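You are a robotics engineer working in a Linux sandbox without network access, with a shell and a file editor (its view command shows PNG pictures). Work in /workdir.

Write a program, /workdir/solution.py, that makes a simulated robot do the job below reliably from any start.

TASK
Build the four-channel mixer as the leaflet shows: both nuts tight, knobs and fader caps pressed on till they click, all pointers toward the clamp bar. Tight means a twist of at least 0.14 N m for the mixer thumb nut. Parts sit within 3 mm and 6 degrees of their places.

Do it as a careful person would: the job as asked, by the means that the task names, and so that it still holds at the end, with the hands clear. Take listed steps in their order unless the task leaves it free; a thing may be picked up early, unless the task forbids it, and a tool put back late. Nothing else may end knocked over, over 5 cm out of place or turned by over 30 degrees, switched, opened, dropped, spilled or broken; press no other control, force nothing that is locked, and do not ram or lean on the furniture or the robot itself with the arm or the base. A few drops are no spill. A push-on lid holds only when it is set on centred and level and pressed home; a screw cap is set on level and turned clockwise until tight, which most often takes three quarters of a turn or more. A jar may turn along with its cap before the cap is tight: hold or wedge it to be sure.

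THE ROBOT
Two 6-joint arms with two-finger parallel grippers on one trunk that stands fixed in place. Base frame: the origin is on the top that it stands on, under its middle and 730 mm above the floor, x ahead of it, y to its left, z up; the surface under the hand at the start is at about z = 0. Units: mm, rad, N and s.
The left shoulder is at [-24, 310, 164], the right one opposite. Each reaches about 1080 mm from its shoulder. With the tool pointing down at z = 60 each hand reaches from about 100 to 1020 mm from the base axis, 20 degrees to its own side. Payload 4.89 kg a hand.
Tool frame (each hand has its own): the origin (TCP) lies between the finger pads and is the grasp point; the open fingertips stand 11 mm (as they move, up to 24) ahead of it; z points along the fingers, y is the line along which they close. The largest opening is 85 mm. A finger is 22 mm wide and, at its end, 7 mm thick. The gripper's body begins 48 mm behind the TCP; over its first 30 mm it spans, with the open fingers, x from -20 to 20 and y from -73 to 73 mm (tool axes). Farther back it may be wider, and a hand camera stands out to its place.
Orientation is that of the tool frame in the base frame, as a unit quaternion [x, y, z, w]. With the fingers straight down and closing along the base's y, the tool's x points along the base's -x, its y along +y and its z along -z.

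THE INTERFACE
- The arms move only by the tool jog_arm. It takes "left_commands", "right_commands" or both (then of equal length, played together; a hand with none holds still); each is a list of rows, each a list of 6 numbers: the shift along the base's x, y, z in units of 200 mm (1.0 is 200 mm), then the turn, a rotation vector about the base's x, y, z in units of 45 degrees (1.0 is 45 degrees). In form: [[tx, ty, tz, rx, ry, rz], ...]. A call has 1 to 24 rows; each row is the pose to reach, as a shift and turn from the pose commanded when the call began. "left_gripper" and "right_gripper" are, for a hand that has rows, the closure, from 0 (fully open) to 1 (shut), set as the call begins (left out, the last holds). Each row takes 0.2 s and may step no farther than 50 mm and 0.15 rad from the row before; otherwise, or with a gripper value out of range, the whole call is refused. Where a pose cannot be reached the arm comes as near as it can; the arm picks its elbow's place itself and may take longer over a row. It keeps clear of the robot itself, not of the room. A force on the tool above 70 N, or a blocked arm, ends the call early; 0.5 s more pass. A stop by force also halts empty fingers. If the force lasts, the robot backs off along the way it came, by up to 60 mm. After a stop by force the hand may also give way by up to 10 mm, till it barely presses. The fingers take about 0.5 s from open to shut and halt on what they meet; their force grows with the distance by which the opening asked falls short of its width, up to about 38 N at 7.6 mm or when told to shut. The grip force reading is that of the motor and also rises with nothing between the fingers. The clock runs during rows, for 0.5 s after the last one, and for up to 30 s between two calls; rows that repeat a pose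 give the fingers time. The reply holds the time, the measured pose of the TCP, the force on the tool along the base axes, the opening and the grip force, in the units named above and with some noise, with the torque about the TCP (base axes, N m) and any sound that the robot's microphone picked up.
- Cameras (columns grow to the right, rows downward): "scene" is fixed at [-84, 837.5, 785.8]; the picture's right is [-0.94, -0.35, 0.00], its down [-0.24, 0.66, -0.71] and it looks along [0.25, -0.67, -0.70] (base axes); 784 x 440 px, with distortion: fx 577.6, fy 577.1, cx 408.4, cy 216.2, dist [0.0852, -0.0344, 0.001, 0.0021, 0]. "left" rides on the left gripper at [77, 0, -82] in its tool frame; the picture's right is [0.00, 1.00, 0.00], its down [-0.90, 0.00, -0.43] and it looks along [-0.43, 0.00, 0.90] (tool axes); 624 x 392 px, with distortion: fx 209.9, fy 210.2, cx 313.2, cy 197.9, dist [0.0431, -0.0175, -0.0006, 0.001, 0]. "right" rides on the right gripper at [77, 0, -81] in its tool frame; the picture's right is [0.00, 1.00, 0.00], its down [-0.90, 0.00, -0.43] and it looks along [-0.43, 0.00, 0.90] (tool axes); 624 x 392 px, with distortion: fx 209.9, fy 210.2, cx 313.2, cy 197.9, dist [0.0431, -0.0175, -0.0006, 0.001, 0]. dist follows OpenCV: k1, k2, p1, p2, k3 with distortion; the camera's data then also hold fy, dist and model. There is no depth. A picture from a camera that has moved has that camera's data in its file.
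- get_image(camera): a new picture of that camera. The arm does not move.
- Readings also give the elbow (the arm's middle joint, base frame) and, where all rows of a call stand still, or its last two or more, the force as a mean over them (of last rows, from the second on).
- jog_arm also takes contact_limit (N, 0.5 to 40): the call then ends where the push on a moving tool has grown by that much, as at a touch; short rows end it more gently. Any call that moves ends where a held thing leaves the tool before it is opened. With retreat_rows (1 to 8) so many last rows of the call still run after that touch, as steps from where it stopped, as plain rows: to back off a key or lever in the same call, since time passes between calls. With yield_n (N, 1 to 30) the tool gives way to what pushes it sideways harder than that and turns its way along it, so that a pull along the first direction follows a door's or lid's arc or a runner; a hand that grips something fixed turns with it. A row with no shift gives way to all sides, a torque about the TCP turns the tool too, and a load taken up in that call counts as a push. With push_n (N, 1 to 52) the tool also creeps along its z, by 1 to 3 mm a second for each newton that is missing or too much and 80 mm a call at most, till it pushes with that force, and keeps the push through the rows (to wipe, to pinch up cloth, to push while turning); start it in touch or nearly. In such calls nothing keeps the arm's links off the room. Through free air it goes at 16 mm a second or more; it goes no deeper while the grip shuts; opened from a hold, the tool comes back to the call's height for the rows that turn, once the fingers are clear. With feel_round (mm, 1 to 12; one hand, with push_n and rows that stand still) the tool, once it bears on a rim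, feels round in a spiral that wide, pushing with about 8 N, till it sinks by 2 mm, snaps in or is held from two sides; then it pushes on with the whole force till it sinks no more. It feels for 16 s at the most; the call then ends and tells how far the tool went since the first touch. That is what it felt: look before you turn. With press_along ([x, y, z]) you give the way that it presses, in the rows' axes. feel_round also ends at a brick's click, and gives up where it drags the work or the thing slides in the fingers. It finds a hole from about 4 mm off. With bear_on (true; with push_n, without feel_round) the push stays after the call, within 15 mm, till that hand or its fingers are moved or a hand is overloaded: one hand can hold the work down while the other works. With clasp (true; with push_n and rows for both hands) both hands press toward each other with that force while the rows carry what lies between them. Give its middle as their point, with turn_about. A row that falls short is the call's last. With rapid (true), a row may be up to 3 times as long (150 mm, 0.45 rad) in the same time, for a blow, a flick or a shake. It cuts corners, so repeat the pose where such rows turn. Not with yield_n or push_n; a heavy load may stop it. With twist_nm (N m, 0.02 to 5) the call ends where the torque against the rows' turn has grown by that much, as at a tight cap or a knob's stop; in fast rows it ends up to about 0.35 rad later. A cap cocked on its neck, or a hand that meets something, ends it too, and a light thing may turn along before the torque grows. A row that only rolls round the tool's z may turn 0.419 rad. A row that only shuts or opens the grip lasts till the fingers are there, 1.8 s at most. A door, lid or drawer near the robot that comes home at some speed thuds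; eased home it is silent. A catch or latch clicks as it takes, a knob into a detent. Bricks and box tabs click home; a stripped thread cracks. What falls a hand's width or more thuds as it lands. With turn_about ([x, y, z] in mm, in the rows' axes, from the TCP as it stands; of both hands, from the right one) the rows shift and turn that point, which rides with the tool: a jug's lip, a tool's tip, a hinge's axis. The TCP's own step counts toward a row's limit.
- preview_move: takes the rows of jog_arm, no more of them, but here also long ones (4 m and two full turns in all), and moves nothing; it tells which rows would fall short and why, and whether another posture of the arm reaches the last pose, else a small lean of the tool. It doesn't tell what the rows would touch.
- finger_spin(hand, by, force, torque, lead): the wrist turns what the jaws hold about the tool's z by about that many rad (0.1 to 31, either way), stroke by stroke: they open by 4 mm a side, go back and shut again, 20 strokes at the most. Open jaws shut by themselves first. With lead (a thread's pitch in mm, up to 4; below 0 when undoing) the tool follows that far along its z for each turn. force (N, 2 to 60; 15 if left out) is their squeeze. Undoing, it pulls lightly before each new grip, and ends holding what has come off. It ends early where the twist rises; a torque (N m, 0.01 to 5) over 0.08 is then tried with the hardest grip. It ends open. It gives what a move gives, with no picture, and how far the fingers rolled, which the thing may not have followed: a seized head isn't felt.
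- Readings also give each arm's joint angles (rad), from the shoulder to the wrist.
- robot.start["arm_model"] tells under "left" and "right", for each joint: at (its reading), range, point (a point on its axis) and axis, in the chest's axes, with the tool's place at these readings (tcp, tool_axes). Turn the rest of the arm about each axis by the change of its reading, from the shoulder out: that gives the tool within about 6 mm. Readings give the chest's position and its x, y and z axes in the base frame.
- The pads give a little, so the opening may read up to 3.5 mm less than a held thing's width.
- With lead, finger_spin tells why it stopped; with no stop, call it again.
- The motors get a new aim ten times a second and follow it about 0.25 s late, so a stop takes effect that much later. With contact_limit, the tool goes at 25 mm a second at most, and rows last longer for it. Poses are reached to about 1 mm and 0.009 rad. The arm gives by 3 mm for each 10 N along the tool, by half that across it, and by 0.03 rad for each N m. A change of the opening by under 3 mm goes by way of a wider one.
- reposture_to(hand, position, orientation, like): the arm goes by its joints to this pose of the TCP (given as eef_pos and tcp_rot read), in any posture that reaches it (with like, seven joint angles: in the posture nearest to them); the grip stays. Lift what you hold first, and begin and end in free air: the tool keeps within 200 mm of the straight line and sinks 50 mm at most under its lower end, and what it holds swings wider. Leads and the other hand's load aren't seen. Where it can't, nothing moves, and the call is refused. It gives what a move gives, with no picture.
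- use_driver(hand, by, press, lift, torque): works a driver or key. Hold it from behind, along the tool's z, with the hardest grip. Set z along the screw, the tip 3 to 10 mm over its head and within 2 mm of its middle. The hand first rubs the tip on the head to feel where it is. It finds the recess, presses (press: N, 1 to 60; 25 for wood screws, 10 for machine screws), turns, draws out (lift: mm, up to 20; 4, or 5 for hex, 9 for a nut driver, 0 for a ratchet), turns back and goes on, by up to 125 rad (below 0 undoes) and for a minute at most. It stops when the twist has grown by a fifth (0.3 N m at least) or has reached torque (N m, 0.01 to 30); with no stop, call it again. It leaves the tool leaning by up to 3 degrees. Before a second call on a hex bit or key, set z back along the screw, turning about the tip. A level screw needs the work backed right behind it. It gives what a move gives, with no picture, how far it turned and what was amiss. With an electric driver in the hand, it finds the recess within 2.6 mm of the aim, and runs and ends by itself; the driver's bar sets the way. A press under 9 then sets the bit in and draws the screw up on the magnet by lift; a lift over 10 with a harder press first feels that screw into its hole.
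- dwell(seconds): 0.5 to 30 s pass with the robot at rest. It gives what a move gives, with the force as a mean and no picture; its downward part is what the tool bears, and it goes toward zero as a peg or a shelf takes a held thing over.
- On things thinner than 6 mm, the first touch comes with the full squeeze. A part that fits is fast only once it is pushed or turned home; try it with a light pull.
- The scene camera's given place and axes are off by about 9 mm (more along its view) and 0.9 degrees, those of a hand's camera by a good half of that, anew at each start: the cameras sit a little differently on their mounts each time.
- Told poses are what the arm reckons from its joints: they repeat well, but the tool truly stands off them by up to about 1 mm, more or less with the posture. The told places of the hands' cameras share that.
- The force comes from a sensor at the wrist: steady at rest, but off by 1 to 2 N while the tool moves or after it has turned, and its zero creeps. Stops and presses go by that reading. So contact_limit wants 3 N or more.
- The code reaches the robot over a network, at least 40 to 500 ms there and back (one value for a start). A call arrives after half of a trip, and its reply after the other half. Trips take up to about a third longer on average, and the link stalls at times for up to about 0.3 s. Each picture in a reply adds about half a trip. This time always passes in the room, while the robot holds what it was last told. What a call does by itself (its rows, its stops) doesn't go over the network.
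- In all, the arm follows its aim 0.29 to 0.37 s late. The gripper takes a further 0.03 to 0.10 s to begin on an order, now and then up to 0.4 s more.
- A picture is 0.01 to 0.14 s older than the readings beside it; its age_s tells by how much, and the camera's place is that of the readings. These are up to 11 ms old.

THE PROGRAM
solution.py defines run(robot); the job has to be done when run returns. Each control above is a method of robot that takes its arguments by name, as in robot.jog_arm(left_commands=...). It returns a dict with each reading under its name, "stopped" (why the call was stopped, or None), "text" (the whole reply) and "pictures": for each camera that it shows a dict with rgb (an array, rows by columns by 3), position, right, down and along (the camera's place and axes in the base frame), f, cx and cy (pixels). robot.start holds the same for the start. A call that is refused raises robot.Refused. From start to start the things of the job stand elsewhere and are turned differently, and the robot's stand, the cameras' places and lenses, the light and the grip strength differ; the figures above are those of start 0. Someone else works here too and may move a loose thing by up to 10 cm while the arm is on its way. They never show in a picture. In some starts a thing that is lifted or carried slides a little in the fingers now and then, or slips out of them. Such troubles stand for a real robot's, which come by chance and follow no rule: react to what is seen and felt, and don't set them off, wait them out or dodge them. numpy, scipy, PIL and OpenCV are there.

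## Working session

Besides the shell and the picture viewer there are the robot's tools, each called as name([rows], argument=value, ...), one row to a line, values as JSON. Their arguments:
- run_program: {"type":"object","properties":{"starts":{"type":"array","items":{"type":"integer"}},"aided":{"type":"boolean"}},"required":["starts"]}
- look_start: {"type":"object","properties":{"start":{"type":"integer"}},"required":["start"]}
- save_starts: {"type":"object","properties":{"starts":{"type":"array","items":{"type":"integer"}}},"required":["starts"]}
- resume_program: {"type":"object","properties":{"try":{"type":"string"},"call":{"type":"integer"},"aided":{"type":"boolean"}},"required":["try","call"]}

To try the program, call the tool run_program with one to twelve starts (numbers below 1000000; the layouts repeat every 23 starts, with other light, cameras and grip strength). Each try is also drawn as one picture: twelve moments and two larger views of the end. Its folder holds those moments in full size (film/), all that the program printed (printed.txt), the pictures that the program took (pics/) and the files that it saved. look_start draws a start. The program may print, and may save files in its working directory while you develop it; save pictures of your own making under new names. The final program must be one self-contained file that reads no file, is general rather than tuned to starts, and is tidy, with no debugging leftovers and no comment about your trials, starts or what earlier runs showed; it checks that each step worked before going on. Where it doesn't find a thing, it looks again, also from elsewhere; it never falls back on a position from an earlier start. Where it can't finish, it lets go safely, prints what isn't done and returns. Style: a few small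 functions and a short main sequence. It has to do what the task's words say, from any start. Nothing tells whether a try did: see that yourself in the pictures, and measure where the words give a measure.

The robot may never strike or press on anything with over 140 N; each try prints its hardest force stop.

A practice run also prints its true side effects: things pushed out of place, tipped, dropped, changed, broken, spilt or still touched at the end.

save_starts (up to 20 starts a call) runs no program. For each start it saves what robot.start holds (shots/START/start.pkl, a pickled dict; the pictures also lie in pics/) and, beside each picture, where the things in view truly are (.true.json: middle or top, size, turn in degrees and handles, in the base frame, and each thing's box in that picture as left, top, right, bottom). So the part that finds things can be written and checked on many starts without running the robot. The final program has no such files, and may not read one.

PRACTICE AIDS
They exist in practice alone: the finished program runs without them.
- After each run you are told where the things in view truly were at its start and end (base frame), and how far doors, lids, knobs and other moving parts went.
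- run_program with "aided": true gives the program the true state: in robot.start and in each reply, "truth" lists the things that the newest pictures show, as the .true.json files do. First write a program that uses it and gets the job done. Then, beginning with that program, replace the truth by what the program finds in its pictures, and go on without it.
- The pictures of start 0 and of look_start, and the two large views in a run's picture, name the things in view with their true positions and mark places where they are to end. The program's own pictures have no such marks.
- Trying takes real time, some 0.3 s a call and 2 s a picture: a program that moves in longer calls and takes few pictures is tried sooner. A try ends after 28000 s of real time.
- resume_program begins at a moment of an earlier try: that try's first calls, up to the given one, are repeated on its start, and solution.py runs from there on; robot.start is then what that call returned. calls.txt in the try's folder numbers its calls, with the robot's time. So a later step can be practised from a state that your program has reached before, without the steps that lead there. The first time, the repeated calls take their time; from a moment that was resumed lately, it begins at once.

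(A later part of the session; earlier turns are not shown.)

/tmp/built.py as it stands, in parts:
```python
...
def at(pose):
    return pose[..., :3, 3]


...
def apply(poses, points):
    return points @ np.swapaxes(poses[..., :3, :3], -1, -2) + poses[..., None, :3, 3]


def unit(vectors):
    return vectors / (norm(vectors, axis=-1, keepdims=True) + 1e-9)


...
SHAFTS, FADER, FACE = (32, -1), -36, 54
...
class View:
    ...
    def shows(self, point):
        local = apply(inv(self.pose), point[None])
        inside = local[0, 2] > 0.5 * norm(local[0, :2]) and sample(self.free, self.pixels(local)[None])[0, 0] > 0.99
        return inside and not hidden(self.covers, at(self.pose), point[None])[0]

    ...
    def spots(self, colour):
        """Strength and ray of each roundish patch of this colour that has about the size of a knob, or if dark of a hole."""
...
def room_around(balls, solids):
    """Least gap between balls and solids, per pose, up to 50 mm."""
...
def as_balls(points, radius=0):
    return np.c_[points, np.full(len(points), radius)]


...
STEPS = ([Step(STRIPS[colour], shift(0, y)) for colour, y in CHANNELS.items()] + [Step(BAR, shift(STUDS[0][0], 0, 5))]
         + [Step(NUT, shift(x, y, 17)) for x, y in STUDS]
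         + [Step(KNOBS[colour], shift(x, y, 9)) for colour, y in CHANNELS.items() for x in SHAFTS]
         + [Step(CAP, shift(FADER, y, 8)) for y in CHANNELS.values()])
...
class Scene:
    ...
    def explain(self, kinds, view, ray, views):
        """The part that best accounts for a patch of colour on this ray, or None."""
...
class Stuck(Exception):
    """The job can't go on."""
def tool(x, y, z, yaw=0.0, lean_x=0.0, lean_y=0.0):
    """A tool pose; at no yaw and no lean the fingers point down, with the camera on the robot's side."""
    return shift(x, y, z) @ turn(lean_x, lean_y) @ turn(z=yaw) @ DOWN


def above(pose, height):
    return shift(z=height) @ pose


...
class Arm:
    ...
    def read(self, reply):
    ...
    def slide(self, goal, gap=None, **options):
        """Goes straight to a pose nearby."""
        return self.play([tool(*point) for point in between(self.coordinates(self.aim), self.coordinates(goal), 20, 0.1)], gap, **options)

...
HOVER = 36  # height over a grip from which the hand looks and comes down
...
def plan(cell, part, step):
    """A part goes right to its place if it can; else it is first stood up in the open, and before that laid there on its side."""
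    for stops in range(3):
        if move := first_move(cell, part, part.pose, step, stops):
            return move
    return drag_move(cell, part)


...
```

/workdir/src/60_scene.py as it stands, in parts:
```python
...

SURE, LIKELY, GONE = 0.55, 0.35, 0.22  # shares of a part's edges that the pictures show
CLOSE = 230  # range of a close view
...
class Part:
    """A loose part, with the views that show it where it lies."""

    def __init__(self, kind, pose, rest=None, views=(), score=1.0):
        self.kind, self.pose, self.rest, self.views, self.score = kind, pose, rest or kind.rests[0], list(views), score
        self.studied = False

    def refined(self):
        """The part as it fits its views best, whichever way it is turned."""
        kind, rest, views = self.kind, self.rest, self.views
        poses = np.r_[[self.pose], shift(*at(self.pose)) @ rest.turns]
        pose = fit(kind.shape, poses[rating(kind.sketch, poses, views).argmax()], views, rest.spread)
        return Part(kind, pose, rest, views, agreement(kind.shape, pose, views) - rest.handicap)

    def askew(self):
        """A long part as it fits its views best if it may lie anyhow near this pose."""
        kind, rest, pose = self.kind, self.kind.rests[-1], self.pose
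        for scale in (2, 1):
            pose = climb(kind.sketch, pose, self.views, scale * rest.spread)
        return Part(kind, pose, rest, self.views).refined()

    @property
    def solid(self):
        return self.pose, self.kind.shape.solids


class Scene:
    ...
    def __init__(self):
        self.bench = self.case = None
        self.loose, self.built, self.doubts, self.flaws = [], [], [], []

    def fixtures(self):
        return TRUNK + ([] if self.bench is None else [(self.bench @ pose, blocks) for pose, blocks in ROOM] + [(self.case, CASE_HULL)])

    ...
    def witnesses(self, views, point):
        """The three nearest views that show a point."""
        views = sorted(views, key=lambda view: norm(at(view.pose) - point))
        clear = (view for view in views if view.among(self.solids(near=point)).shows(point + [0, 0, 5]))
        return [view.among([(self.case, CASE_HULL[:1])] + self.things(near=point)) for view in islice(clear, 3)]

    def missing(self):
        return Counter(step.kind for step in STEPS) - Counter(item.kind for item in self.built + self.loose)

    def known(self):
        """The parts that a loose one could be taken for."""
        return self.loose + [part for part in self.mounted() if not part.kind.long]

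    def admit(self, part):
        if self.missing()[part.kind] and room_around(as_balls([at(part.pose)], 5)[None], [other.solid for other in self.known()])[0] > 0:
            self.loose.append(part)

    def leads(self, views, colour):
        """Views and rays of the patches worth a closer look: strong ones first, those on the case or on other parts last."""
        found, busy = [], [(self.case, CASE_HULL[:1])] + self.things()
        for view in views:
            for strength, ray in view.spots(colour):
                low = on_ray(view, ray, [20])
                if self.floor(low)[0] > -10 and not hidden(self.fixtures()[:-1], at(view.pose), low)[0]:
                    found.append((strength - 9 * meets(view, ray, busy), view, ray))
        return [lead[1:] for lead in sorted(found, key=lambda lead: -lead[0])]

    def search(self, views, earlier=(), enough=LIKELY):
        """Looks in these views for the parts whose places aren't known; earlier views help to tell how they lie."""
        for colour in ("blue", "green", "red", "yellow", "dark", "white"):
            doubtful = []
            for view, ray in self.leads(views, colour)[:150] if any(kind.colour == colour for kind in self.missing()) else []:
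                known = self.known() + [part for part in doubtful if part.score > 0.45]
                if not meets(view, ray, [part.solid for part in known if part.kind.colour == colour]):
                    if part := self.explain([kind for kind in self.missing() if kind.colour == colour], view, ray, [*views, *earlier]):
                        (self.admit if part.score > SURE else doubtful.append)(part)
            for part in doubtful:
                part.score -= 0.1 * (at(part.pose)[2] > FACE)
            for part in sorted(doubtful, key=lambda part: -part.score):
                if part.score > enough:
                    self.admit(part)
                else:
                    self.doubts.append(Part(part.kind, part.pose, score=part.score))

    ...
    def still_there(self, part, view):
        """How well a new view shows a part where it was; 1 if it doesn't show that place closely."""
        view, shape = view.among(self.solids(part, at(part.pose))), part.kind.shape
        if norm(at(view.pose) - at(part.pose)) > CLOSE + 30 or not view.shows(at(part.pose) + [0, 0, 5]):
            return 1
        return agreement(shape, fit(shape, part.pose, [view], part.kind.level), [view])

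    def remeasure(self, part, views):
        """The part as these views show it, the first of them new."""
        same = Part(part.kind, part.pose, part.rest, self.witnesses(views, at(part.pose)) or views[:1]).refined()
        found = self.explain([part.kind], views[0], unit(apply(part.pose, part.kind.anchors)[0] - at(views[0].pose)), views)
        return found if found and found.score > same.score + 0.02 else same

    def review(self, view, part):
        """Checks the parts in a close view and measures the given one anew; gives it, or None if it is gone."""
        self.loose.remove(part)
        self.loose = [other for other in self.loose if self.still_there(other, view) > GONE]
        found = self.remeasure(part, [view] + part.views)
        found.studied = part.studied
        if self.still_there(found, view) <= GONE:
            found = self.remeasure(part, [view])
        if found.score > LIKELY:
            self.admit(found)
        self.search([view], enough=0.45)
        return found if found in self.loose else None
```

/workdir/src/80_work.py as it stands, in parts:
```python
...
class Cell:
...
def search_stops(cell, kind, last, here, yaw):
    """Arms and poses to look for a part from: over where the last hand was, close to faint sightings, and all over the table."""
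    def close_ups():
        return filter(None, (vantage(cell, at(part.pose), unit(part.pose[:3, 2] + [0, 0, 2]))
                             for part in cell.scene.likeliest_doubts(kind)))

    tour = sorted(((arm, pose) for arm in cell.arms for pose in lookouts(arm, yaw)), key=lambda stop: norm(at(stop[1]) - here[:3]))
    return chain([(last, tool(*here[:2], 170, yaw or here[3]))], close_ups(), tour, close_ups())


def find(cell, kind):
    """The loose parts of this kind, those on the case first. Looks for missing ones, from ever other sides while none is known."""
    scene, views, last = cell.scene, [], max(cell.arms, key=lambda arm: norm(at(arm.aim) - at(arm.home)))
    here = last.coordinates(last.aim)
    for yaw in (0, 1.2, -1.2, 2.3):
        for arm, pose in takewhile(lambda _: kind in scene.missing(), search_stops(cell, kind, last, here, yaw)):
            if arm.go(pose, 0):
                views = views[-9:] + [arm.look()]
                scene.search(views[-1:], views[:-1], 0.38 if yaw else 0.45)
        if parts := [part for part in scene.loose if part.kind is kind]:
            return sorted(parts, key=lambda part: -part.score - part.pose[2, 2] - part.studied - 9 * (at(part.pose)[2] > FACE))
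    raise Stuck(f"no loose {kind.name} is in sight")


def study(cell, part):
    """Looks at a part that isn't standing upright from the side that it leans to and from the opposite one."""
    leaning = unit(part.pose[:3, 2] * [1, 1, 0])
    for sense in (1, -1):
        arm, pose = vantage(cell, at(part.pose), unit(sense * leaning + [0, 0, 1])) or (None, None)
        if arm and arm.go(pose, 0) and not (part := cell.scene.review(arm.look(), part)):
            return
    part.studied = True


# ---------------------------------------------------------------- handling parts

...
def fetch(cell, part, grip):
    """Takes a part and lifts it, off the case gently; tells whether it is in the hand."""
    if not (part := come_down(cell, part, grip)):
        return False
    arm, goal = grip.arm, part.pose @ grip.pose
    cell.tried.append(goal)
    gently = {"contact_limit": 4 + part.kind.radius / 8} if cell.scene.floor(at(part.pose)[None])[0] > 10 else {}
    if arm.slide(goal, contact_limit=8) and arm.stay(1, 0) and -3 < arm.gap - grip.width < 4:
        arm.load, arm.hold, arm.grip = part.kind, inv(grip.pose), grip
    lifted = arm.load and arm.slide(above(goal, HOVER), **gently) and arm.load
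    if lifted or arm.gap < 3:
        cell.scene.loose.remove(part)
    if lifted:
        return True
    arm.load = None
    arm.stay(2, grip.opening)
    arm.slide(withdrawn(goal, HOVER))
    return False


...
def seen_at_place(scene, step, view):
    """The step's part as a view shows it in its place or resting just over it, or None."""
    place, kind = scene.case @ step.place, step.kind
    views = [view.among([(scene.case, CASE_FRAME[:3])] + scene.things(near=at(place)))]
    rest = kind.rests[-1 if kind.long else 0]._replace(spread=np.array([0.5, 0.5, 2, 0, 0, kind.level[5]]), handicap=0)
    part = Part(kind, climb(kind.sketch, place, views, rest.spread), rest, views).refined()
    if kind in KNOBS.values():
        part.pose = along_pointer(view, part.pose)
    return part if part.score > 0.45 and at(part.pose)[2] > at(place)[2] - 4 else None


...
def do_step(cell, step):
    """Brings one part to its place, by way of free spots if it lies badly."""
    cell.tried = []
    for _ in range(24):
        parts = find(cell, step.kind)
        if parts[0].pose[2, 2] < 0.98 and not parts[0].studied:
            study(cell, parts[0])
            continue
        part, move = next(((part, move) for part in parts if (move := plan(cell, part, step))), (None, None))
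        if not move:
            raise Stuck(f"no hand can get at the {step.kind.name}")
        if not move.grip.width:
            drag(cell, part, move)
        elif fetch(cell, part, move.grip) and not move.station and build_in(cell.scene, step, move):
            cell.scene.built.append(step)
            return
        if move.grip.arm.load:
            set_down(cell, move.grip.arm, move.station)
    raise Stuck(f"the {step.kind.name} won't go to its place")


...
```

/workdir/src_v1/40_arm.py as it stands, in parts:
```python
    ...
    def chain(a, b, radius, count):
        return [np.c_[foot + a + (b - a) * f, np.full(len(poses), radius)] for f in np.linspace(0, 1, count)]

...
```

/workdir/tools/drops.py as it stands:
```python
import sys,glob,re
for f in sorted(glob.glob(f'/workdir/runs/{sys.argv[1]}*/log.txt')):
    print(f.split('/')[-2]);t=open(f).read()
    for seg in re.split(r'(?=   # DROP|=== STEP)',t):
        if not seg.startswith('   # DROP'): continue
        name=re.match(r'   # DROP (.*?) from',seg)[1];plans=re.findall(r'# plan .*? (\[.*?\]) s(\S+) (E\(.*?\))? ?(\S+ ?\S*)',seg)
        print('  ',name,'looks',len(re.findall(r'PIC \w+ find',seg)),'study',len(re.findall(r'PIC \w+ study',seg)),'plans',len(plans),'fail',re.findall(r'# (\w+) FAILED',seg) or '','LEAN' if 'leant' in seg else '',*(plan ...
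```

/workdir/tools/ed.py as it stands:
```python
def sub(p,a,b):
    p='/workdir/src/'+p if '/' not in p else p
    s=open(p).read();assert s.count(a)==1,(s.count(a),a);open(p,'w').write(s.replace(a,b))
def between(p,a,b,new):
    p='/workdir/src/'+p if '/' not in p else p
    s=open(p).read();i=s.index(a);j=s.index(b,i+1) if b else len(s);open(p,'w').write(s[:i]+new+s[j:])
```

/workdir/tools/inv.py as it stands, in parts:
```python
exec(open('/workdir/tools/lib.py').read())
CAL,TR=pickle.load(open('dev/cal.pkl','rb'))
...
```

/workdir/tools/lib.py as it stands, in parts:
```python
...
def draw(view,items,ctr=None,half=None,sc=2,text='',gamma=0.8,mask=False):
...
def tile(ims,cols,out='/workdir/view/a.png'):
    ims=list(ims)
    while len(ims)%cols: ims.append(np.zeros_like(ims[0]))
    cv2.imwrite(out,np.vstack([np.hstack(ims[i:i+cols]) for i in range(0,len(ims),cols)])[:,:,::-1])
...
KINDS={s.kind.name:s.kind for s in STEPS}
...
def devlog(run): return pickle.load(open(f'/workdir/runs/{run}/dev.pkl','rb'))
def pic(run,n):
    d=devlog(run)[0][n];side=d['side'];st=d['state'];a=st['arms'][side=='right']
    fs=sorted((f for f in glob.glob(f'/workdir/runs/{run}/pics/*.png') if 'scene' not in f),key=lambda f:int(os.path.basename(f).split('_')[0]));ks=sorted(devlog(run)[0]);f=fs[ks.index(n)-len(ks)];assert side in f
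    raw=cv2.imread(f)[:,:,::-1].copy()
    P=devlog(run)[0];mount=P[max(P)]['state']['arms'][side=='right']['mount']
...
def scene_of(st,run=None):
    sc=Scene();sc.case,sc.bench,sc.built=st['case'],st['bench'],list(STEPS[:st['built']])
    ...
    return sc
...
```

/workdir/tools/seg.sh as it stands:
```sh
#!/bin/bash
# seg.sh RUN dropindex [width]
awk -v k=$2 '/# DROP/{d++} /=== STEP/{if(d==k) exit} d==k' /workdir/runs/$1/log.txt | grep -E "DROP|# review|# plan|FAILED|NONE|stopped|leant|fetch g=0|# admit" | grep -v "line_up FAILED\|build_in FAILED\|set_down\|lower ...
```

run_program(starts=[52,25,32,37], aided=true)

```text
start 52: the program ran to its end; ended at 2448 s after 840 calls; force stops 0; side effects: none; picture: runs/031_start52/film.png
truly, at the start (base frame, mm): red channel strip middle [255.0, 324.0, 35.0], turned 141.0 degrees; yellow channel strip middle [293.0, 95.0, 35.0], turned -91.0 degrees; green channel strip middle [359.0, 363.0, 32.0], turned 5.0 degrees; blue channel strip middle [293.0, 163.0, 35.0], turned -92.0 degrees; clamp bar middle [233.0, -393.0, 14.0], turned 94.0 degrees; mixer thumb nut middle [182.0, -418.0, 10.0], turned -98.0 degrees; mixer thumb nut middle [290.0, -520.0, 7.0], turned -170.0 degrees; red mixer knob middle [160.0, -216.0, 9.0], turned 43.0 degrees; red mixer knob middle [461.0, -167.0, 9.0], turned 69.0 degrees; yellow mixer knob middle [480.0, -479.0, 9.0], turned 163.0 degrees; yellow mixer knob middle [425.0, -213.0, 9.0], turned 150.0 degrees; green mixer knob middle [84.0, -211.0, 9.0], turned 39.0 degrees; green mixer knob middle [406.0, -400.0, 9.0], turned -14.0 degrees; blue mixer knob middle [457.0, -399.0, 9.0], turned 23.0 degrees; blue mixer knob middle [346.0, -501.0,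 9.0], turned 15.0 degrees; fader cap middle [440.0, -327.0, 7.0], turned -157.0 degrees
truly, at the end (base frame, mm): red channel strip middle [293.0, -11.0, 46.0], turned -91.0 degrees; yellow channel strip middle [292.0, -49.0, 46.0], turned -90.0 degrees; green channel strip middle [292.0, -87.0, 46.0], turned -90.0 degrees; blue channel strip middle [292.0, -124.0, 46.0], turned -91.0 degrees; clamp bar middle [352.0, -68.0, 59.0], turned 89.0 degrees; mixer thumb nut middle [353.0, 28.0, 71.0], turned -4.0 degrees; mixer thumb nut middle [351.0, -164.0, 71.0], turned 168.0 degrees; red mixer knob middle [292.0, -11.0, 63.0], turned -90.0 degrees; red mixer knob middle [325.0, -11.0, 63.0], turned -90.0 degrees; yellow mixer knob middle [324.0, -49.0, 63.0], turned -90.0 degrees; yellow mixer knob middle [291.0, -49.0, 63.0], turned -91.0 degrees; green mixer knob middle [324.0, -87.0, 63.0], turned -90.0 degrees; green mixer knob middle [291.0, -87.0, 63.0], turned -90.0 degrees; blue mixer knob middle [324.0, -125.0, 63.0], turned -90.0 degrees; blue mixer knob middle [291.0, -124.0, 63.0], turned -90.0 degrees; fader cap middle [320.0, -487.0, 7.0], turned -153.0 degrees
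Stopped: the fader cap won't go to its place.
Not done: fader cap, fader cap, fader cap, fader cap.
calls 825 clock 2447.9 cpu 2508 MB 414

start 25: the program ran to its end; ended at 966 s after 484 calls; force stops 0; side effects: none; picture: runs/031_start25/film.png
truly, at the start (base frame, mm): red channel strip middle [293.0, 331.0, 35.0], turned -88.0 degrees; yellow channel strip middle [107.0, 91.0, 26.0], turned 17.0 degrees; green channel strip middle [311.0, 481.0, 31.0], turned -15.0 degrees; blue channel strip middle [293.0, 263.0, 35.0], turned -92.0 degrees; clamp bar middle [217.0, -230.0, 14.0], turned -90.0 degrees; mixer thumb nut middle [181.0, -377.0, 7.0], turned -35.0 degrees; mixer thumb nut middle [303.0, -419.0, 7.0], turned 113.0 degrees; red mixer knob middle [405.0, -252.0, 9.0], turned 69.0 degrees; red mixer knob middle [341.0, -202.0, 18.0], turned 82.0 degrees; yellow mixer knob middle [433.0, 7.0, 9.0], turned -151.0 degrees; green mixer knob middle [149.0, -77.0, 9.0], turned 66.0 degrees; green mixer knob middle [133.0, -235.0, 9.0], turned -92.0 degrees; blue mixer knob middle [474.0, -21.0, 9.0], turned 166.0 degrees; blue mixer knob middle [368.0, -386.0, 8.0], turned 0.0 degrees; fader cap middle [266.0, -333.0, 16.0], turned -172.0 degrees; fader cap middle [96.0, -103.0, 7.0], turned -126.0 degrees
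truly, at the end (base frame, mm): red channel strip middle [293.0, 90.0, 46.0], turned -90.0 degrees; yellow channel strip middle [293.0, 51.0, 46.0], turned -90.0 degrees; green channel strip middle [294.0, 13.0, 46.0], turned -90.0 degrees; blue channel strip middle [293.0, -25.0, 46.0], turned -90.0 degrees; clamp bar middle [353.0, 32.0, 59.0], turned -90.0 degrees; mixer thumb nut middle [353.0, -64.0, 71.0], turned 42.0 degrees; mixer thumb nut middle [353.0, 128.0, 71.0], turned -84.0 degrees; red mixer knob middle [292.0, 90.0, 63.0], turned -91.0 degrees; red mixer knob middle [325.0, 90.0, 63.0], turned -90.0 degrees; yellow mixer knob middle [246.0, 65.0, 62.0], turned 39.0 degrees; yellow mixer knob middle [325.0, 51.0, 63.0], turned -90.0 degrees; green mixer knob middle [149.0, -77.0, 9.0], turned 66.0 degrees; green mixer knob middle [133.0, -235.0, 9.0], turned -92.0 degrees; blue mixer knob middle [474.0, -21.0, 9.0], turned 166.0 degrees; blue mixer knob middle [368.0, -386.0, 8.0], turned 0.0 degrees; fader cap middle [266.0, -333.0, 16.0], turned -172.0 degrees
Stopped: no hand can get at the yellow knob.
Not done: yellow knob, green knob, green knob, blue knob, blue knob, fader cap, fader cap, fader cap, fader cap.
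calls 476 clock 966.1 cpu 217 MB 385

start 32: the program ran to its end; ended at 2032 s after 891 calls; force stops 0; side effects: none; picture: runs/031_start32/film.png
truly, at the start (base frame, mm): red channel strip middle [293.0, 381.0, 35.0], turned -88.0 degrees; yellow channel strip middle [293.0, 245.0, 35.0], turned -91.0 degrees; green channel strip middle [289.0, 480.0, 35.0], turned 57.0 degrees; blue channel strip middle [293.0, 313.0, 35.0], turned -92.0 degrees; clamp bar middle [153.0, -154.0, 5.0], turned 77.0 degrees; mixer thumb nut middle [362.0, -174.0, 16.0], turned 176.0 degrees; mixer thumb nut middle [202.0, -339.0, 7.0], turned -42.0 degrees; red mixer knob middle [456.0, 16.0, 9.0], turned 85.0 degrees; red mixer knob middle [173.0, -20.0, 9.0], turned -2.0 degrees; yellow mixer knob middle [131.0, 6.0, 9.0], turned -7.0 degrees; yellow mixer knob middle [486.0, -57.0, 9.0], turned -102.0 degrees; green mixer knob middle [331.0, -328.0, 9.0], turned 8.0 degrees; green mixer knob middle [312.0, -165.0, 18.0], turned 109.0 degrees; blue mixer knob middle [460.0, -289.0, 9.0], turned 128.0 degrees; blue mixer knob middle [468.0, -19.0, 9.0], turned -151.0 degrees; fader cap middle [100.0, -177.0, 6.0], turned 75.0 degrees
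truly, at the end (base frame, mm): red channel strip middle [292.0, 139.0, 46.0], turned -91.0 degrees; yellow channel strip middle [291.0, 101.0, 46.0], turned -91.0 degrees; green channel strip middle [289.0, 64.0, 46.0], turned -91.0 degrees; blue channel strip middle [289.0, 25.0, 46.0], turned -91.0 degrees; clamp bar middle [350.0, 81.0, 59.0], turned 88.0 degrees; mixer thumb nut middle [348.0, -15.0, 71.0], turned 144.0 degrees; mixer thumb nut middle [353.0, 177.0, 71.0], turned 2.0 degrees; red mixer knob middle [324.0, 138.0, 63.0], turned -93.0 degrees; red mixer knob middle [291.0, 139.0, 63.0], turned -92.0 degrees; yellow mixer knob middle [323.0, 100.0, 63.0], turned -92.0 degrees; yellow mixer knob middle [290.0, 101.0, 63.0], turned -93.0 degrees; green mixer knob middle [321.0, 63.0, 63.0], turned -91.0 degrees; green mixer knob middle [288.0, 64.0, 63.0], turned -90.0 degrees; blue mixer knob middle [321.0, 24.0, 63.0], turned -92.0 degrees; blue mixer knob middle [288.0, 25.0, 63.0], turned -92.0 degrees; fader cap middle [253.0, 64.0, 62.0], turned 91.0 degrees
truly, parts that move: sliding door slides from 0 (shut) to 970 (open) mm: 970 at the start, 970 to 970 on the way, 970 at the end
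The green strip has slipped out of the left hand.
The blue strip has slipped out of the left hand.
The mixer is built.
calls 876 clock 2032.3 cpu 418 MB 395

start 37: the program ran to its end; ended at 1959 s after 872 calls; force stops 0; side effects: none; picture: runs/031_start37/film.png
truly, at the start (base frame, mm): red channel strip middle [312.0, 379.0, 26.0], turned 103.0 degrees; yellow channel strip middle [293.0, 95.0, 35.0], turned -91.0 degrees; green channel strip middle [293.0, 299.0, 35.0], turned -89.0 degrees; blue channel strip middle [177.0, 182.0, 33.0], turned -67.0 degrees; clamp bar middle [453.0, -414.0, 10.0], turned 121.0 degrees; mixer thumb nut middle [168.0, -215.0, 7.0], turned -65.0 degrees; mixer thumb nut middle [267.0, -464.0, 16.0], turned -160.0 degrees; red mixer knob middle [359.0, -485.0, 8.0], turned -179.0 degrees; red mixer knob middle [427.0, -147.0, 9.0], turned -116.0 degrees; yellow mixer knob middle [216.0, -551.0, 9.0], turned -157.0 degrees; yellow mixer knob middle [1.0, -174.0, 9.0], turned -42.0 degrees; green mixer knob middle [438.0, -232.0, 9.0], turned 99.0 degrees; green mixer knob middle [275.0, -568.0, 9.0], turned -152.0 degrees; blue mixer knob middle [150.0, -30.0, 9.0], turned -61.0 degrees; blue mixer knob middle [90.0, -81.0, 9.0], turned 59.0 degrees; fader cap middle [130.0, -84.0, 7.0], turned -15.0 degrees
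truly, at the end (base frame, mm): red channel strip middle [292.0, -11.0, 46.0], turned -92.0 degrees; yellow channel strip middle [291.0, -48.0, 46.0], turned -92.0 degrees; green channel strip middle [290.0, -87.0, 46.0], turned -92.0 degrees; blue channel strip middle [288.0, -125.0, 46.0], turned -92.0 degrees; clamp bar middle [351.0, -69.0, 59.0], turned 88.0 degrees; mixer thumb nut middle [353.0, 26.0, 71.0], turned -92.0 degrees; mixer thumb nut middle [347.0, -166.0, 71.0], turned 157.0 degrees; red mixer knob middle [291.0, -11.0, 63.0], turned -93.0 degrees; red mixer knob middle [324.0, -12.0, 63.0], turned -93.0 degrees; yellow mixer knob middle [323.0, -49.0, 63.0], turned -92.0 degrees; yellow mixer knob middle [290.0, -48.0, 63.0], turned -93.0 degrees; green mixer knob middle [322.0, -87.0, 63.0], turned -92.0 degrees; green mixer knob middle [289.0, -86.0, 63.0], turned -90.0 degrees; blue mixer knob middle [320.0, -126.0, 63.0], turned -93.0 degrees; blue mixer knob middle [287.0, -125.0, 63.0], turned -92.0 degrees; fader cap middle [252.0, -123.0, 62.0], turned -92.0 degrees
truly, parts that move: sliding door slides from 0 (shut) to 970 (open) mm: 970 at the start, 970 to 970 on the way, 970 at the end
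The mixer is built.
calls 856 clock 1958.4 cpu 468 MB 452
```

```bash
cd /workdir; python tools/drops.py 031 | sed "s/'line_up', 'build_in'//" | awk '/^031/ || $4>6 || $8>3 || /LEAN|NOPLAN|press_on|screw_on|lay_in|sits/' | cut -c1-190; python tools/drops.py 031 | grep -c looks; awk '/STEP 15/{f=1} f' runs/031_start52/log.txt | grep -E "DROP|# review|# plan|FAILED|NONE|stopped|leant|fetch g=0" | sed -e 's/ F \[\(.*\)\] Tz [-0-9.]*//' -e 's/stopped in row.*/CONTACT/'| cut -c1-200 | head -32
```

```text
031_start25
   thumb nut looks 11 study 2 plans 2 fail []  [318.3 -93.4 19.8 y-121 t90] 0.57 E(-0.7 -0.4 -0.2 y0.0 T90) right w21.3
   yellow knob looks 31 study 0 plans 3 fail [, 'line_up', 'build_in']  [106.5 -275.0 8.5 y11 t0] 0.57 E(-0.5 -0.0 -0.5 y-0.1 T0) right w15.2
031_start32
   thumb nut looks 15 study 0 plans 1 fail   [362.2 -174.5 16.0 y47 t0] 0.63 E(0.2 -0.5 0.0 y1.0 T0) right w21.3
   red knob looks 0 study 0 plans 1 fail ['line_up', 'sits_right', 'build_in']  [288.8 139.8 67.3 y-17 t0] 0.63 E(-2.2 0.8 3.3 y-5.4 T0) left w15.2
   fader cap looks 2 study 4 plans 4 fail ['fetch']  [174.4 86.6 7.0 y87 t180] 0.69 E(far) left w12
031_start37
   red strip looks 24 study 2 plans 2 fail []  [278.4 94.5 68.7 y28 t90] 0.56 E(0.2 -0.6 -0.3 y0.0 T90) right w8
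031_start52
   fader cap looks 1 study 2 plans 42 fail ['fetch']  [249.1 -9.1 65.9 y179 t50] 0.36 E(far) right w14
54
   # plan fader cap [181.7 -103.5 7.0 y-85 t0] s0.65 E(far) right w20 o32 c1.4 [175.7 -104.1 29.8 y-175 t0] -> [143.4 -106.6 6.8 y-130 t0] 
   # review fader cap [181.7 -103.5 7.0 y-85 t0] s0.65 E(far) -> True missing [] 
673 1541s r fetch g=0.0 n=1 [176.0 -104.4 29.5 y-176 t0] gap 19.9 
   # DROP fader cap from [151.1 -103.2 55.0 y155 t0] TRUE [([440.0, -327.0, 7.0], 0)]
   # review fader cap [248.7 -22.7 59.7 y179 t59] s0.56 E(far) -> True missing [] 
   # review fader cap [249.0 -8.6 66.2 y177 t52] s0.45 E(far) -> True missing [] 
   # plan fader cap [249.1 -9.1 65.9 y179 t50] s0.36 E(far) right w14 o20 c6.0 [249.0 -17.1 85.1 y178 t23] -> [301.9 -294.7 14.9 y144 t90] (24s cpu)
   # review fader cap [249.1 -9.1 65.9 y179 t50] s0.36 E(far) -> True missing [] 
   # fetch FAILED 
   # plan fader cap [248.8 -6.3 59.8 y-179 t90] s0.43 E(far) left w0 o0 c2.0 [248.8 -6.3 90.4 y90 t0] -> [263.8 19.7 59.8 y-179 t90] (42s cpu)
   # review fader cap [248.8 -6.3 59.8 y-179 t90] s0.43 E(far) -> True missing [] 
   # plan fader cap [249.3 -0.8 56.4 y178 t56] s0.61 E(far) NOPLAN (4s cpu)
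   # plan fader cap [430.0 -252.1 7.0 y10 t0] s0.60 E(far) right w0 o0 c1.2 [430.0 -252.1 38.8 y0 t0] -> [430.0 -222.1 7.0 y10 t0] (26s cpu)
   # review fader cap [430.0 -252.1 7.0 y10 t0] s0.60 E(far) -> True missing [] 
693 1663s r drag contact_limit=4 n=2 [430.1 -252.8 38.1 y-1 t0] gap 0.0 CONTACT
   # review fader cap [430.0 -222.1 7.0 y10 t0] s1.00 E(far) -> True missing [] 
   # plan fader cap [249.3 -0.8 56.4 y178 t56] s0.61 E(far) NOPLAN (4s cpu)
   # plan fader cap [431.6 -223.3 7.0 y9 t0] s0.65 E(far) right w0 o0 c1.0 [431.6 -223.3 38.8 y-0 t0] -> [431.6 -193.3 7.0 y9 t0] (23s cpu)
   # review fader cap [431.6 -223.3 7.0 y9 t0] s0.65 E(far) -> True missing [] 
700 1701s r drag contact_limit=4 n=2 [432.2 -222.9 38.1 y-0 t0] gap 0.0 CONTACT
   # review fader cap [431.6 -193.3 7.0 y9 t0] s1.00 E(far) -> False missing [] 
   # plan fader cap [249.3 -0.8 56.4 y178 t56] s0.61 E(far) NOPLAN (4s cpu)
   # plan fader cap [440.2 -326.4 7.0 y114 t0] s0.57 E(0.2 0.6 -0.0 y0.5 T0) right w0 o0 c1.1 [440.2 -326.4 38.8 y0 t0] -> [425.2 -300.4 7.0 y114 t0] (86s cpu)
   # review fader cap [440.2 -326.4 7.0 y114 t0] s0.57 E(0.2 0.6 -0.0 y0.5 T0) -> True missing [] 
707 1742s r drag contact_limit=4 n=2 [440.6 -326.7 38.0 y-1 t0] gap 0.0 CONTACT
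   # review fader cap [425.2 -300.4 7.0 y114 t0] s1.00 E(-1.8 1.6 -0.0 y0.5 T0) -> True missing [] 
   # plan fader cap [249.3 -0.8 56.4 y178 t56] s0.61 E(far) NOPLAN (3s cpu)
   # plan fader cap [426.8 -302.1 7.0 y-67 t0] s0.56 E(-0.2 -0.1 -0.0 y-0.1 T0) right w0 o0 c1.1 [426.8 -302.1 38.8 y-0 t0] -> [426.8 -332.1 7.0 y-67 t0] (66s cpu)
   # review fader cap [426.8 -302.1 7.0 y-67 t0] s0.56 E(-0.2 -0.1 -0.0 y-0.1 T0) -> True missing [] 
714 1783s r drag contact_limit=4 n=2 [427.6 -302.0 37.9 y-0 t0] gap 0.0 CONTACT
   # review fader cap [426.8 -332.1 7.0 y-67 t0] s1.00 E(-0.2 -1.1 -0.0 y-0.1 T0) -> True missing [] 
   # plan fader cap [249.3 -0.8 56.4 y178 t56] s0.61 E(far) NOPLAN 
```

```bash
cd /workdir && cat > /tmp/a.py <<'EOF'
exec(open('/workdir/tools/lib.py').read())
ims=[]
for run,lo,hi,name,c in (('031_start52',677,692,'fader cap',(250,-10,60)),('031_start25',468,480,'yellow knob',(246,65,62))):
    ks=[k for k in sorted(devlog(run)[0]) if lo<=k<=hi];allk=sorted(devlog(run)[0])
    for n in ks[:5]:
        v=pic(run,n);nx=allk[min(allk.index(n)+1,len(allk)-1)];s=scene_of(devlog(run)[0][nx]['state'])
        it=[(p.kind.shape,p.pose) for p in s.loose if p.kind.name==name and at(p.pose)[2]>50]
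        ims.append(draw(v,it,ctr=c,half=55,sc=3,text=f'{run} {n}'))
tile(ims,4)
EOF
python /tmp/a.py; tail -22 runs/031_start25/log.txt | grep "#" | cut -c1-200
```

```text
   # fetch OK 
   # measure_hold True [-0.61 -0.06 22.94] [ 0.  -0.  -0.4] [326.4 49.3 82.8 y0 t0] E(0.4 -1.7 -0.2 y-0.9 T1) 
   # follow_case True 293.4 31.2 -0.15 
   # line_up [325.0 50.4 85.9 y-23 t0] 
   # press_on OK 
   # follow_case True 293.4 31.0 -0.14 
   # seen_at_place yellow knob [325.9 49.9 62.4 y-1 t0] s0.72 E(0.9 -1.1 -0.6 y-1.3 T0) PLACE E(0.5 -1.1 -0.1 y-0.1 T0) 
   # build_in OK 
   # plan yellow knob [519.4 74.1 7.8 y159 t90] s0.46 E(far) NOPLAN 
```

View /workdir/view/a.png

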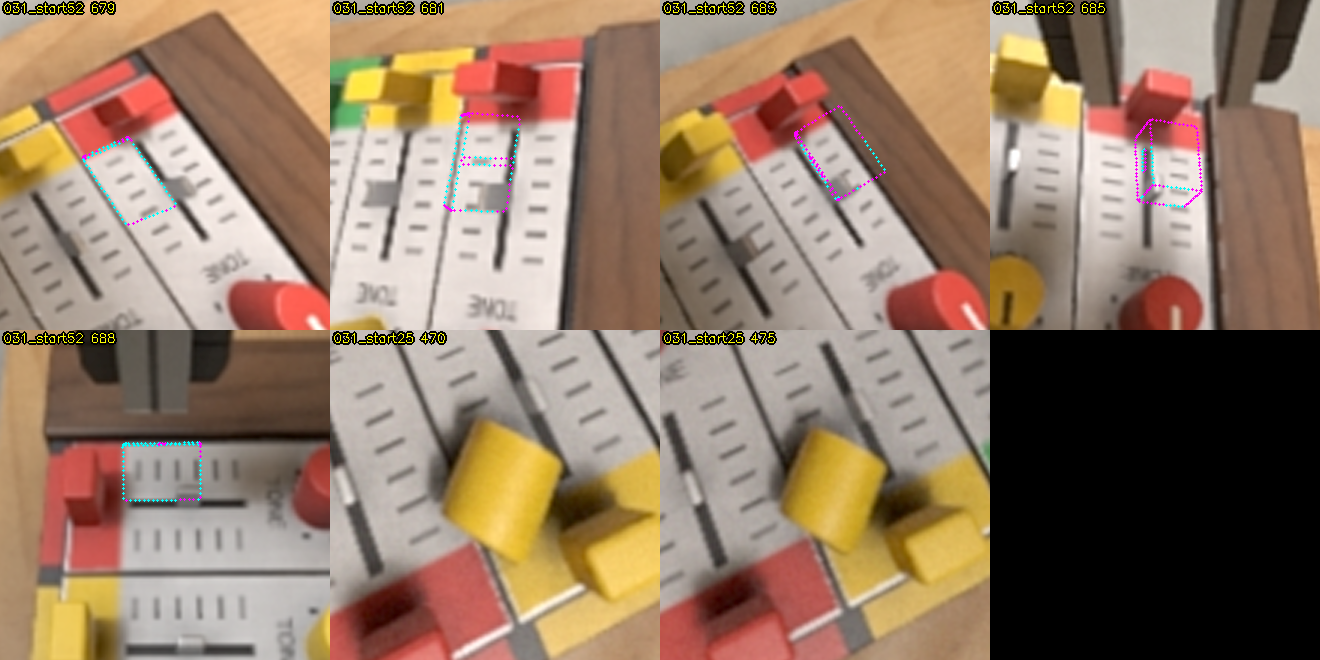

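```bash
cd /workdir && python - <<'EOF'
import glob,re,numpy as np
T=[];F=[]
for f in sorted(glob.glob('runs/03[01]*/log.txt')):
    for m in re.finditer(r'# plan (\w+ \w+) \[(\S+) (\S+) (\S+) y\S+ t(\d+)\] s(\S+) (E\(\S+)',open(f).read()):
        if (int(m[5])>12 or float(m[4])>54) and m[6]!='1.00' and 'far' not in m[7]: T.append((float(m[6]),m[1],m[4],m[5]))
print(len(T),sorted(T)[:14])
EOF
tools/seg.sh 031_start25 8 130 | head -30;  grep -n "DROP" runs/031_start25/log.txt | tail -3 | cut -c1-150
```

```text
69 [(0.42, 'yellow strip', '25.3', '116'), (0.47, 'yellow strip', '25.6', '115'), (0.51, 'blue strip', '27.6', '84'), (0.51, 'yellow strip', '25.5', '115'), (0.51, 'yellow strip', '26.5', '106'), (0.54, 'thumb nut', '10.8', '90'), (0.55, 'blue strip', '23.9', '88'), (0.55, 'blue strip', '27.7', '83'), (0.55, 'blue strip', '27.7', '84'), (0.55, 'green strip', '18.6', '84'), (0.55, 'green strip', '18.6', '84'), (0.56, 'fader cap', '5.8', '90'), (0.56, 'red strip', '68.7', '90'), (0.57, 'blue strip', '27.7', '84')]
   # DROP yellow knob from [324.8 49.7 165.0 y157 t14] TRUE [([246.0, 65.0, 62.0], 90)]
   # plan yellow knob [106.5 -275.0 8.5 y11 t0] s0.57 E(-0.5 -0.0 -0.5 y-0.1 T0) right w15.2 o27.2 c1.6 [107.7 -268.9 31.4 y-102 t
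   # admit yellow knob [107.0 -275.0 8.5 y12 t0] s0.69 E(0.0 0.0 -0.5 y0.5 T0) 
404 843s r fetch g=0.0 n=1 [107.3 -268.5 31.6 y-101 t30] gap 15.0 F[-0.2, 0.4, -0.3] 
   # plan yellow knob [266.1 -237.4 17.6 y13 t1] s1.00 E(-0.9 -0.4 -0.4 y-1.5 T0) right w15.2 o27.2 c0.5 [265.7 -237.3 40.5 y-10 t
   # admit yellow knob [265.9 -237.5 17.6 y13 t1] s0.69 E(-1.1 -0.5 -0.4 y-0.6 T0) 
449 927s r fetch g=0.0 n=1 [265.8 -237.0 41.0 y-9 t1] gap 15.0 F[-0.1, 0.3, 0.1] 
   # admit yellow knob [519.4 74.1 7.8 y159 t90] s0.46 E(far) 
   # plan yellow knob [163.1 27.3 8.3 y-15 t0] s1.00 E(2.1 -0.7 -0.7 y-1.0 T0) right w15.2 o27.2 c0.4 [163.1 27.3 31.2 y-38 t0] ->
   # admit yellow knob [161.0 26.4 8.3 y-15 t0] s0.70 E(0.0 -1.6 -0.7 y-0.6 T0) 
467 951s r fetch g=0.0 n=1 [161.3 25.9 30.8 y-37 t0] gap 15.0 F[0.0, 0.3, 0.8] 
452:   # DROP red knob from [336.1 -117.8 134.6 y24 t7] TRUE [([405.0, -252.0, 9.0], 0), ([334.0, -113.0, 18.0], 0)]
513:   # DROP red knob from [295.9 -39.3 108.8 y102 t0] TRUE [([298.0, -39.0, 63.0], 0), ([325.0, 90.0, 63.0], 0)]
558:   # DROP yellow knob from [324.8 49.7 165.0 y157 t14] TRUE [([246.0, 65.0, 62.0], 90)]
```

```bash
cd /workdir && cat > /tmp/a.py <<'EOF'
exec(open('/workdir/tools/lib.py').read())
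for run,name,c,dn in (('031_start25','yellow knob',(246,65,62),8),('031_start37','red strip',(278,94,69),1),('030_start33','red strip',(272,156,72),2),('031_start25','thumb nut',(318,-93,20),None),('031_start32','thumb nut',None,None)):
    L=open(f'/workdir/runs/{run}/log.txt').read().split('\n');i=[k for k,l in enumerate(L) if '# DROP' in l];i=i[dn-1] if dn else [k for k in i if name in L[k]][0]
    n0=max(int(l.split()[0]) for l in L[:i] if l[:1].isdigit());print(run,n0,L[i][:130]);kind=KINDS[name]
    if c is None: continue
    for n in [k for k in sorted(devlog(run)[0]) if k>n0][:12]:
        v=pic(run,n);sc=scene_of(v.state);c=np.array(c,float);ray=unit(c-at(v.pose));d=norm(c-at(v.pose))
        if not v.shows(c): print('  ',n,'hidden',round(d));continue
        sp=[(s,r) for s,r in v.spots(kind.colour) if norm(r-ray)*d<kind.radius+8]
        print('  ',n,round(d),[(round(float(s),2),round(norm(r-ray)*d),(lambda p:p and (round(float(p.score),2),round(norm(at(p.pose)-c))))(sc.explain([kind],v,r,[v]))) for s,r in sp[:4]])
EOF
python /tmp/a.py
```

```text
031_start25 358    # DROP yellow knob from [324.8 49.7 165.0 y157 t14] TRUE [([246.0, 65.0, 62.0], 90)]
   361 263 [(0.55, 4, (0.36, 2))]
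   363 hidden 243
   365 271 [(0.12, 8, (0.31, 16)), (0.37, 2, (0.31, 115))]
   368 199 [(0.6, 8, (0.33, 6)), (0.38, 14, (0.28, 19)), (0.55, 3, (0.54, 1)), (0.37, 15, None)]
   370 hidden 368
   373 hidden 256
   376 hidden 264
   378 313 [(0.66, 5, (0.37, 2))]
   381 313 [(0.34, 6, (0.51, 2)), (0.39, 4, (0.51, 2))]
   383 374 [(0.41, 6, (0.59, 2)), (0.49, 13, (0.28, 10)), (0.46, 6, (0.19, 2))]
   385 hidden 438
   388 hidden 445
031_start37 49    # DROP red strip from [297.9 66.6 135.0 y-142 t3] TRUE [([282.0, 88.0, 69.0], 90)]
   51 207 [(0.36, 50, (0.24, 165))]
   53 hidden 206
   55 247 [(0.33, 57, (0.4, 34)), (0.33, 58, (0.2, 56))]
   57 hidden 265
   60 348 [(0.4, 56, (0.44, 40))]
   62 hidden 326
   65 338 [(0.12, 57, None), (0.25, 55, (0.36, 37)), (0.2, 53, (0.64, 6)), (0.24, 3, (0.64, 7))]
   68 hidden 493
   70 hidden 554
   72 hidden 693
   75 185 [(0.43, 58, None), (0.14, 64, None), (0.09, 4, (0.31, 29)), (0.11, 4, None)]
   77 152 [(0.44, 59, None), (0.17, 64, None), (0.1, 4, None), (0.14, 4, None)]
030_start33 64    # DROP red strip from [292.2 133.8 135.0 y-140 t6] TRUE [([281.0, 154.0, 71.0], 84)]
   66 202 []
   68 hidden 258
   70 257 [(0.2, 63, (0.18, 61)), (0.52, 52, (0.25, 55)), (0.12, 55, (0.22, 90)), (0.45, 58, (0.27, 35))]
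   73 hidden 287
   75 382 [(0.15, 70, (0.44, 86)), (0.41, 40, (0.52, 1)), (0.42, 31, (0.53, 3))]
   78 369 [(0.11, 5, (0.63, 3)), (0.1, 4, (0.62, 6)), (0.11, 18, (0.62, 9)), (0.17, 39, (0.19, 42))]
   81 hidden 449
   83 hidden 510
   85 hidden 647
   88 184 [(0.41, 59, None), (0.31, 64, None), (0.22, 55, None), (0.2, 68, (0.36, 108))]
   90 184 [(0.45, 58, None), (0.3, 63, (0.61, 2)), (0.25, 54, None), (0.2, 67, (0.21, 76))]
   92 183 [(0.38, 58, (0.31, 71)), (0.19, 65, None), (0.1, 56, (0.2, 62)), (0.4, 60, None)]
031_start25 136    # DROP thumb nut from [271.4 -301.4 85.7 y106 t15] TRUE [([181.0, -377.0, 7.0], 0), ([272.0, -301.0, 16.0], 0)]
   138 hidden 365
   140 hidden 253
   146 178 []
   151 197 []
   157 191 []
   185 196 []
   187 235 []
   193 139 []
   198 138 []
   208 243 [(0.19, 7, (0.38, 7))]
   210 184 [(0.5, 5, (0.32, 9))]
   212 181 [(0.38, 5, (0.31, 3))]
031_start32 191    # DROP thumb nut from [254.6 -181.3 60.1 y33 t30] TRUE [([362.0, -174.0, 16.0], 0), ([240.0, -173.0, 20.0], 90)]
```

```bash
cd /workdir && cp -r src dev/src_031 && python - <<'EOF'
exec(open('tools/ed.py').read())
sub('60_scene.py',"SURE, LIKELY, GONE = 0.55, 0.35, 0.22","SURE, FAIR, LIKELY, GONE = 0.55, 0.45, 0.35, 0.22")
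sub('60_scene.py','''    @property
    def solid(self):''','''    def lies_like(self, other):
        return norm(at(self.pose) - at(other.pose)) < 5 and self.pose[:3, 2] @ other.pose[:3, 2] > 0.95

    @property
    def on_case(self):
        return at(self.pose)[2] > FACE + 1

    @property
    def solid(self):''')
sub('60_scene.py',"self.loose, self.built, self.doubts, self.flaws = [], [], [], []","self.loose, self.built, self.doubts, self.dismissed, self.flaws = [], [], [], [], []")
between('60_scene.py','    def admit(self, part):','    def leads(','''    def admit(self, part):
        """Believes a sighting if such a part is missing and has room there; only the one being built in can be on the case."""
        room = room_around(as_balls([at(part.pose)], 5)[None], self.fixtures()[:-1] + [other.solid for other in self.known()])[0]
        if self.missing()[part.kind] and room > 0 and (not part.on_case or part.kind is STEPS[len(self.built)].kind):
            self.loose.append(part)

    def dismiss(self, part):
        """Drops a sighting that has come to nothing."""
        self.loose = [other for other in self.loose if other is not part]
        self.dismissed.append(part)

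    def suspicion(self, part):
        """What is taken off a sighting's score among the case's many edges, and where another has come to nothing."""
        again = any(other.kind is part.kind and norm(at(other.pose) - at(part.pose)) < 25 for other in self.dismissed)
        return 0.1 * part.on_case + 0.1 * again

''')
sub('60_scene.py',"[part for part in doubtful if part.score > 0.45]","[part for part in doubtful if part.score > FAIR]")
sub('60_scene.py','''                        (self.admit if part.score > SURE else doubtful.append)(part)
            for part in doubtful:
                part.score -= 0.1 * (at(part.pose)[2] > FACE)
''','''                        part.score -= self.suspicion(part)
                        (self.admit if part.score > SURE else doubtful.append)(part)
''')
between('60_scene.py','    def remeasure(',None,'''    def review(self, view, part):
        """Checks the parts in a close view and measures the given one anew; gives it, or None if it is gone."""
        self.loose.remove(part)
        self.loose = [other for other in self.loose if self.still_there(other, view) > GONE]
        views = [view] + part.views
        same = Part(part.kind, part.pose, part.rest, self.witnesses(views, at(part.pose)) or [view]).refined()
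        found = self.explain([part.kind], view, unit(apply(part.pose, part.kind.anchors)[0] - at(view.pose)), views)
        found = found if found and found.score > same.score + 0.02 else same
        if found.score > (FAIR if found.on_case else LIKELY) and self.still_there(found, view) > GONE:
            found.studied = part.studied and found.lies_like(part)
            self.admit(found)
        else:
            self.dismiss(part)
        self.search([view], enough=FAIR)
        return found if found in self.loose else None
''')
sub('80_work.py','''"""Arms and poses to look for a part from: over where''','''"""Arms and poses to look for a part from: round where''')
sub('80_work.py',"    return chain([(last, tool(*here[:2], 170, yaw or here[3]))], close_ups(), tour, close_ups())",
"    return chain([(last, tool(*here[:2], 160, here[3] + yaw + side)) for side in (0, 2.1, -2.1)], close_ups(), tour, close_ups())")
sub('80_work.py',"0.38 if yaw else 0.45","0.38 if yaw else FAIR")
sub('80_work.py',"9 * (at(part.pose)[2] > FACE))","9 * part.on_case)")
sub('80_work.py','''    """Looks at a part that isn't standing upright from the side that it leans to and from the opposite one."""
    leaning = unit(part.pose[:3, 2] * [1, 1, 0])''','''    """Checks a sighting from the side that the part leans to and from the opposite one."""
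    leaning = unit(part.pose[:3, 2] * [1, 1, 0] + [0, 0.05, 0])''')
sub('80_work.py','''    part.studied = True
''','''    part.studied = True
    if len(part.views) < 2:
        cell.scene.dismiss(part)
''')
sub('80_work.py','''    lifted = arm.load and arm.slide(above(goal, HOVER), **gently) and arm.load
    if lifted or arm.gap < 3:
        cell.scene.loose.remove(part)
    if lifted:
        return True
''','''    if arm.load and arm.slide(above(goal, HOVER), **gently) and arm.load:
        cell.scene.loose.remove(part)
        return True
    if arm.gap < 3:
        cell.scene.dismiss(part)
''')
sub('80_work.py',"part.score > 0.45 and","part.score > FAIR and")
sub('80_work.py','''        if parts[0].pose[2, 2] < 0.98 and not parts[0].studied:
            study(cell, parts[0])
            continue
        part, move = next(((part, move) for part in parts if (move := plan(cell, part, step))), (None, None))
        if not move:
            raise Stuck(f"no hand can get at the {step.kind.name}")
''','''        if (parts[0].pose[2, 2] < 0.98 or parts[0].on_case) and not parts[0].studied:
            study(cell, parts[0])
            continue
        part, move = next(((part, move) for part in parts if (move := plan(cell, part, step)) or part.on_case), (parts[0], None))
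        if not move:
            cell.scene.dismiss(part)
            continue
''')
sub('80_work.py','''f"the {step.kind.name} won't go to its place"''','''f"the {step.kind.name} can't be brought to its place"''')
EOF
grep -n "0\.45" src/6* src/8*; awk 'length>140' src/*.py
```

```text
src/60_scene.py:5:SURE, FAIR, LIKELY, GONE = 0.55, 0.45, 0.35, 0.22  # shares of a part's edges that the pictures show
```

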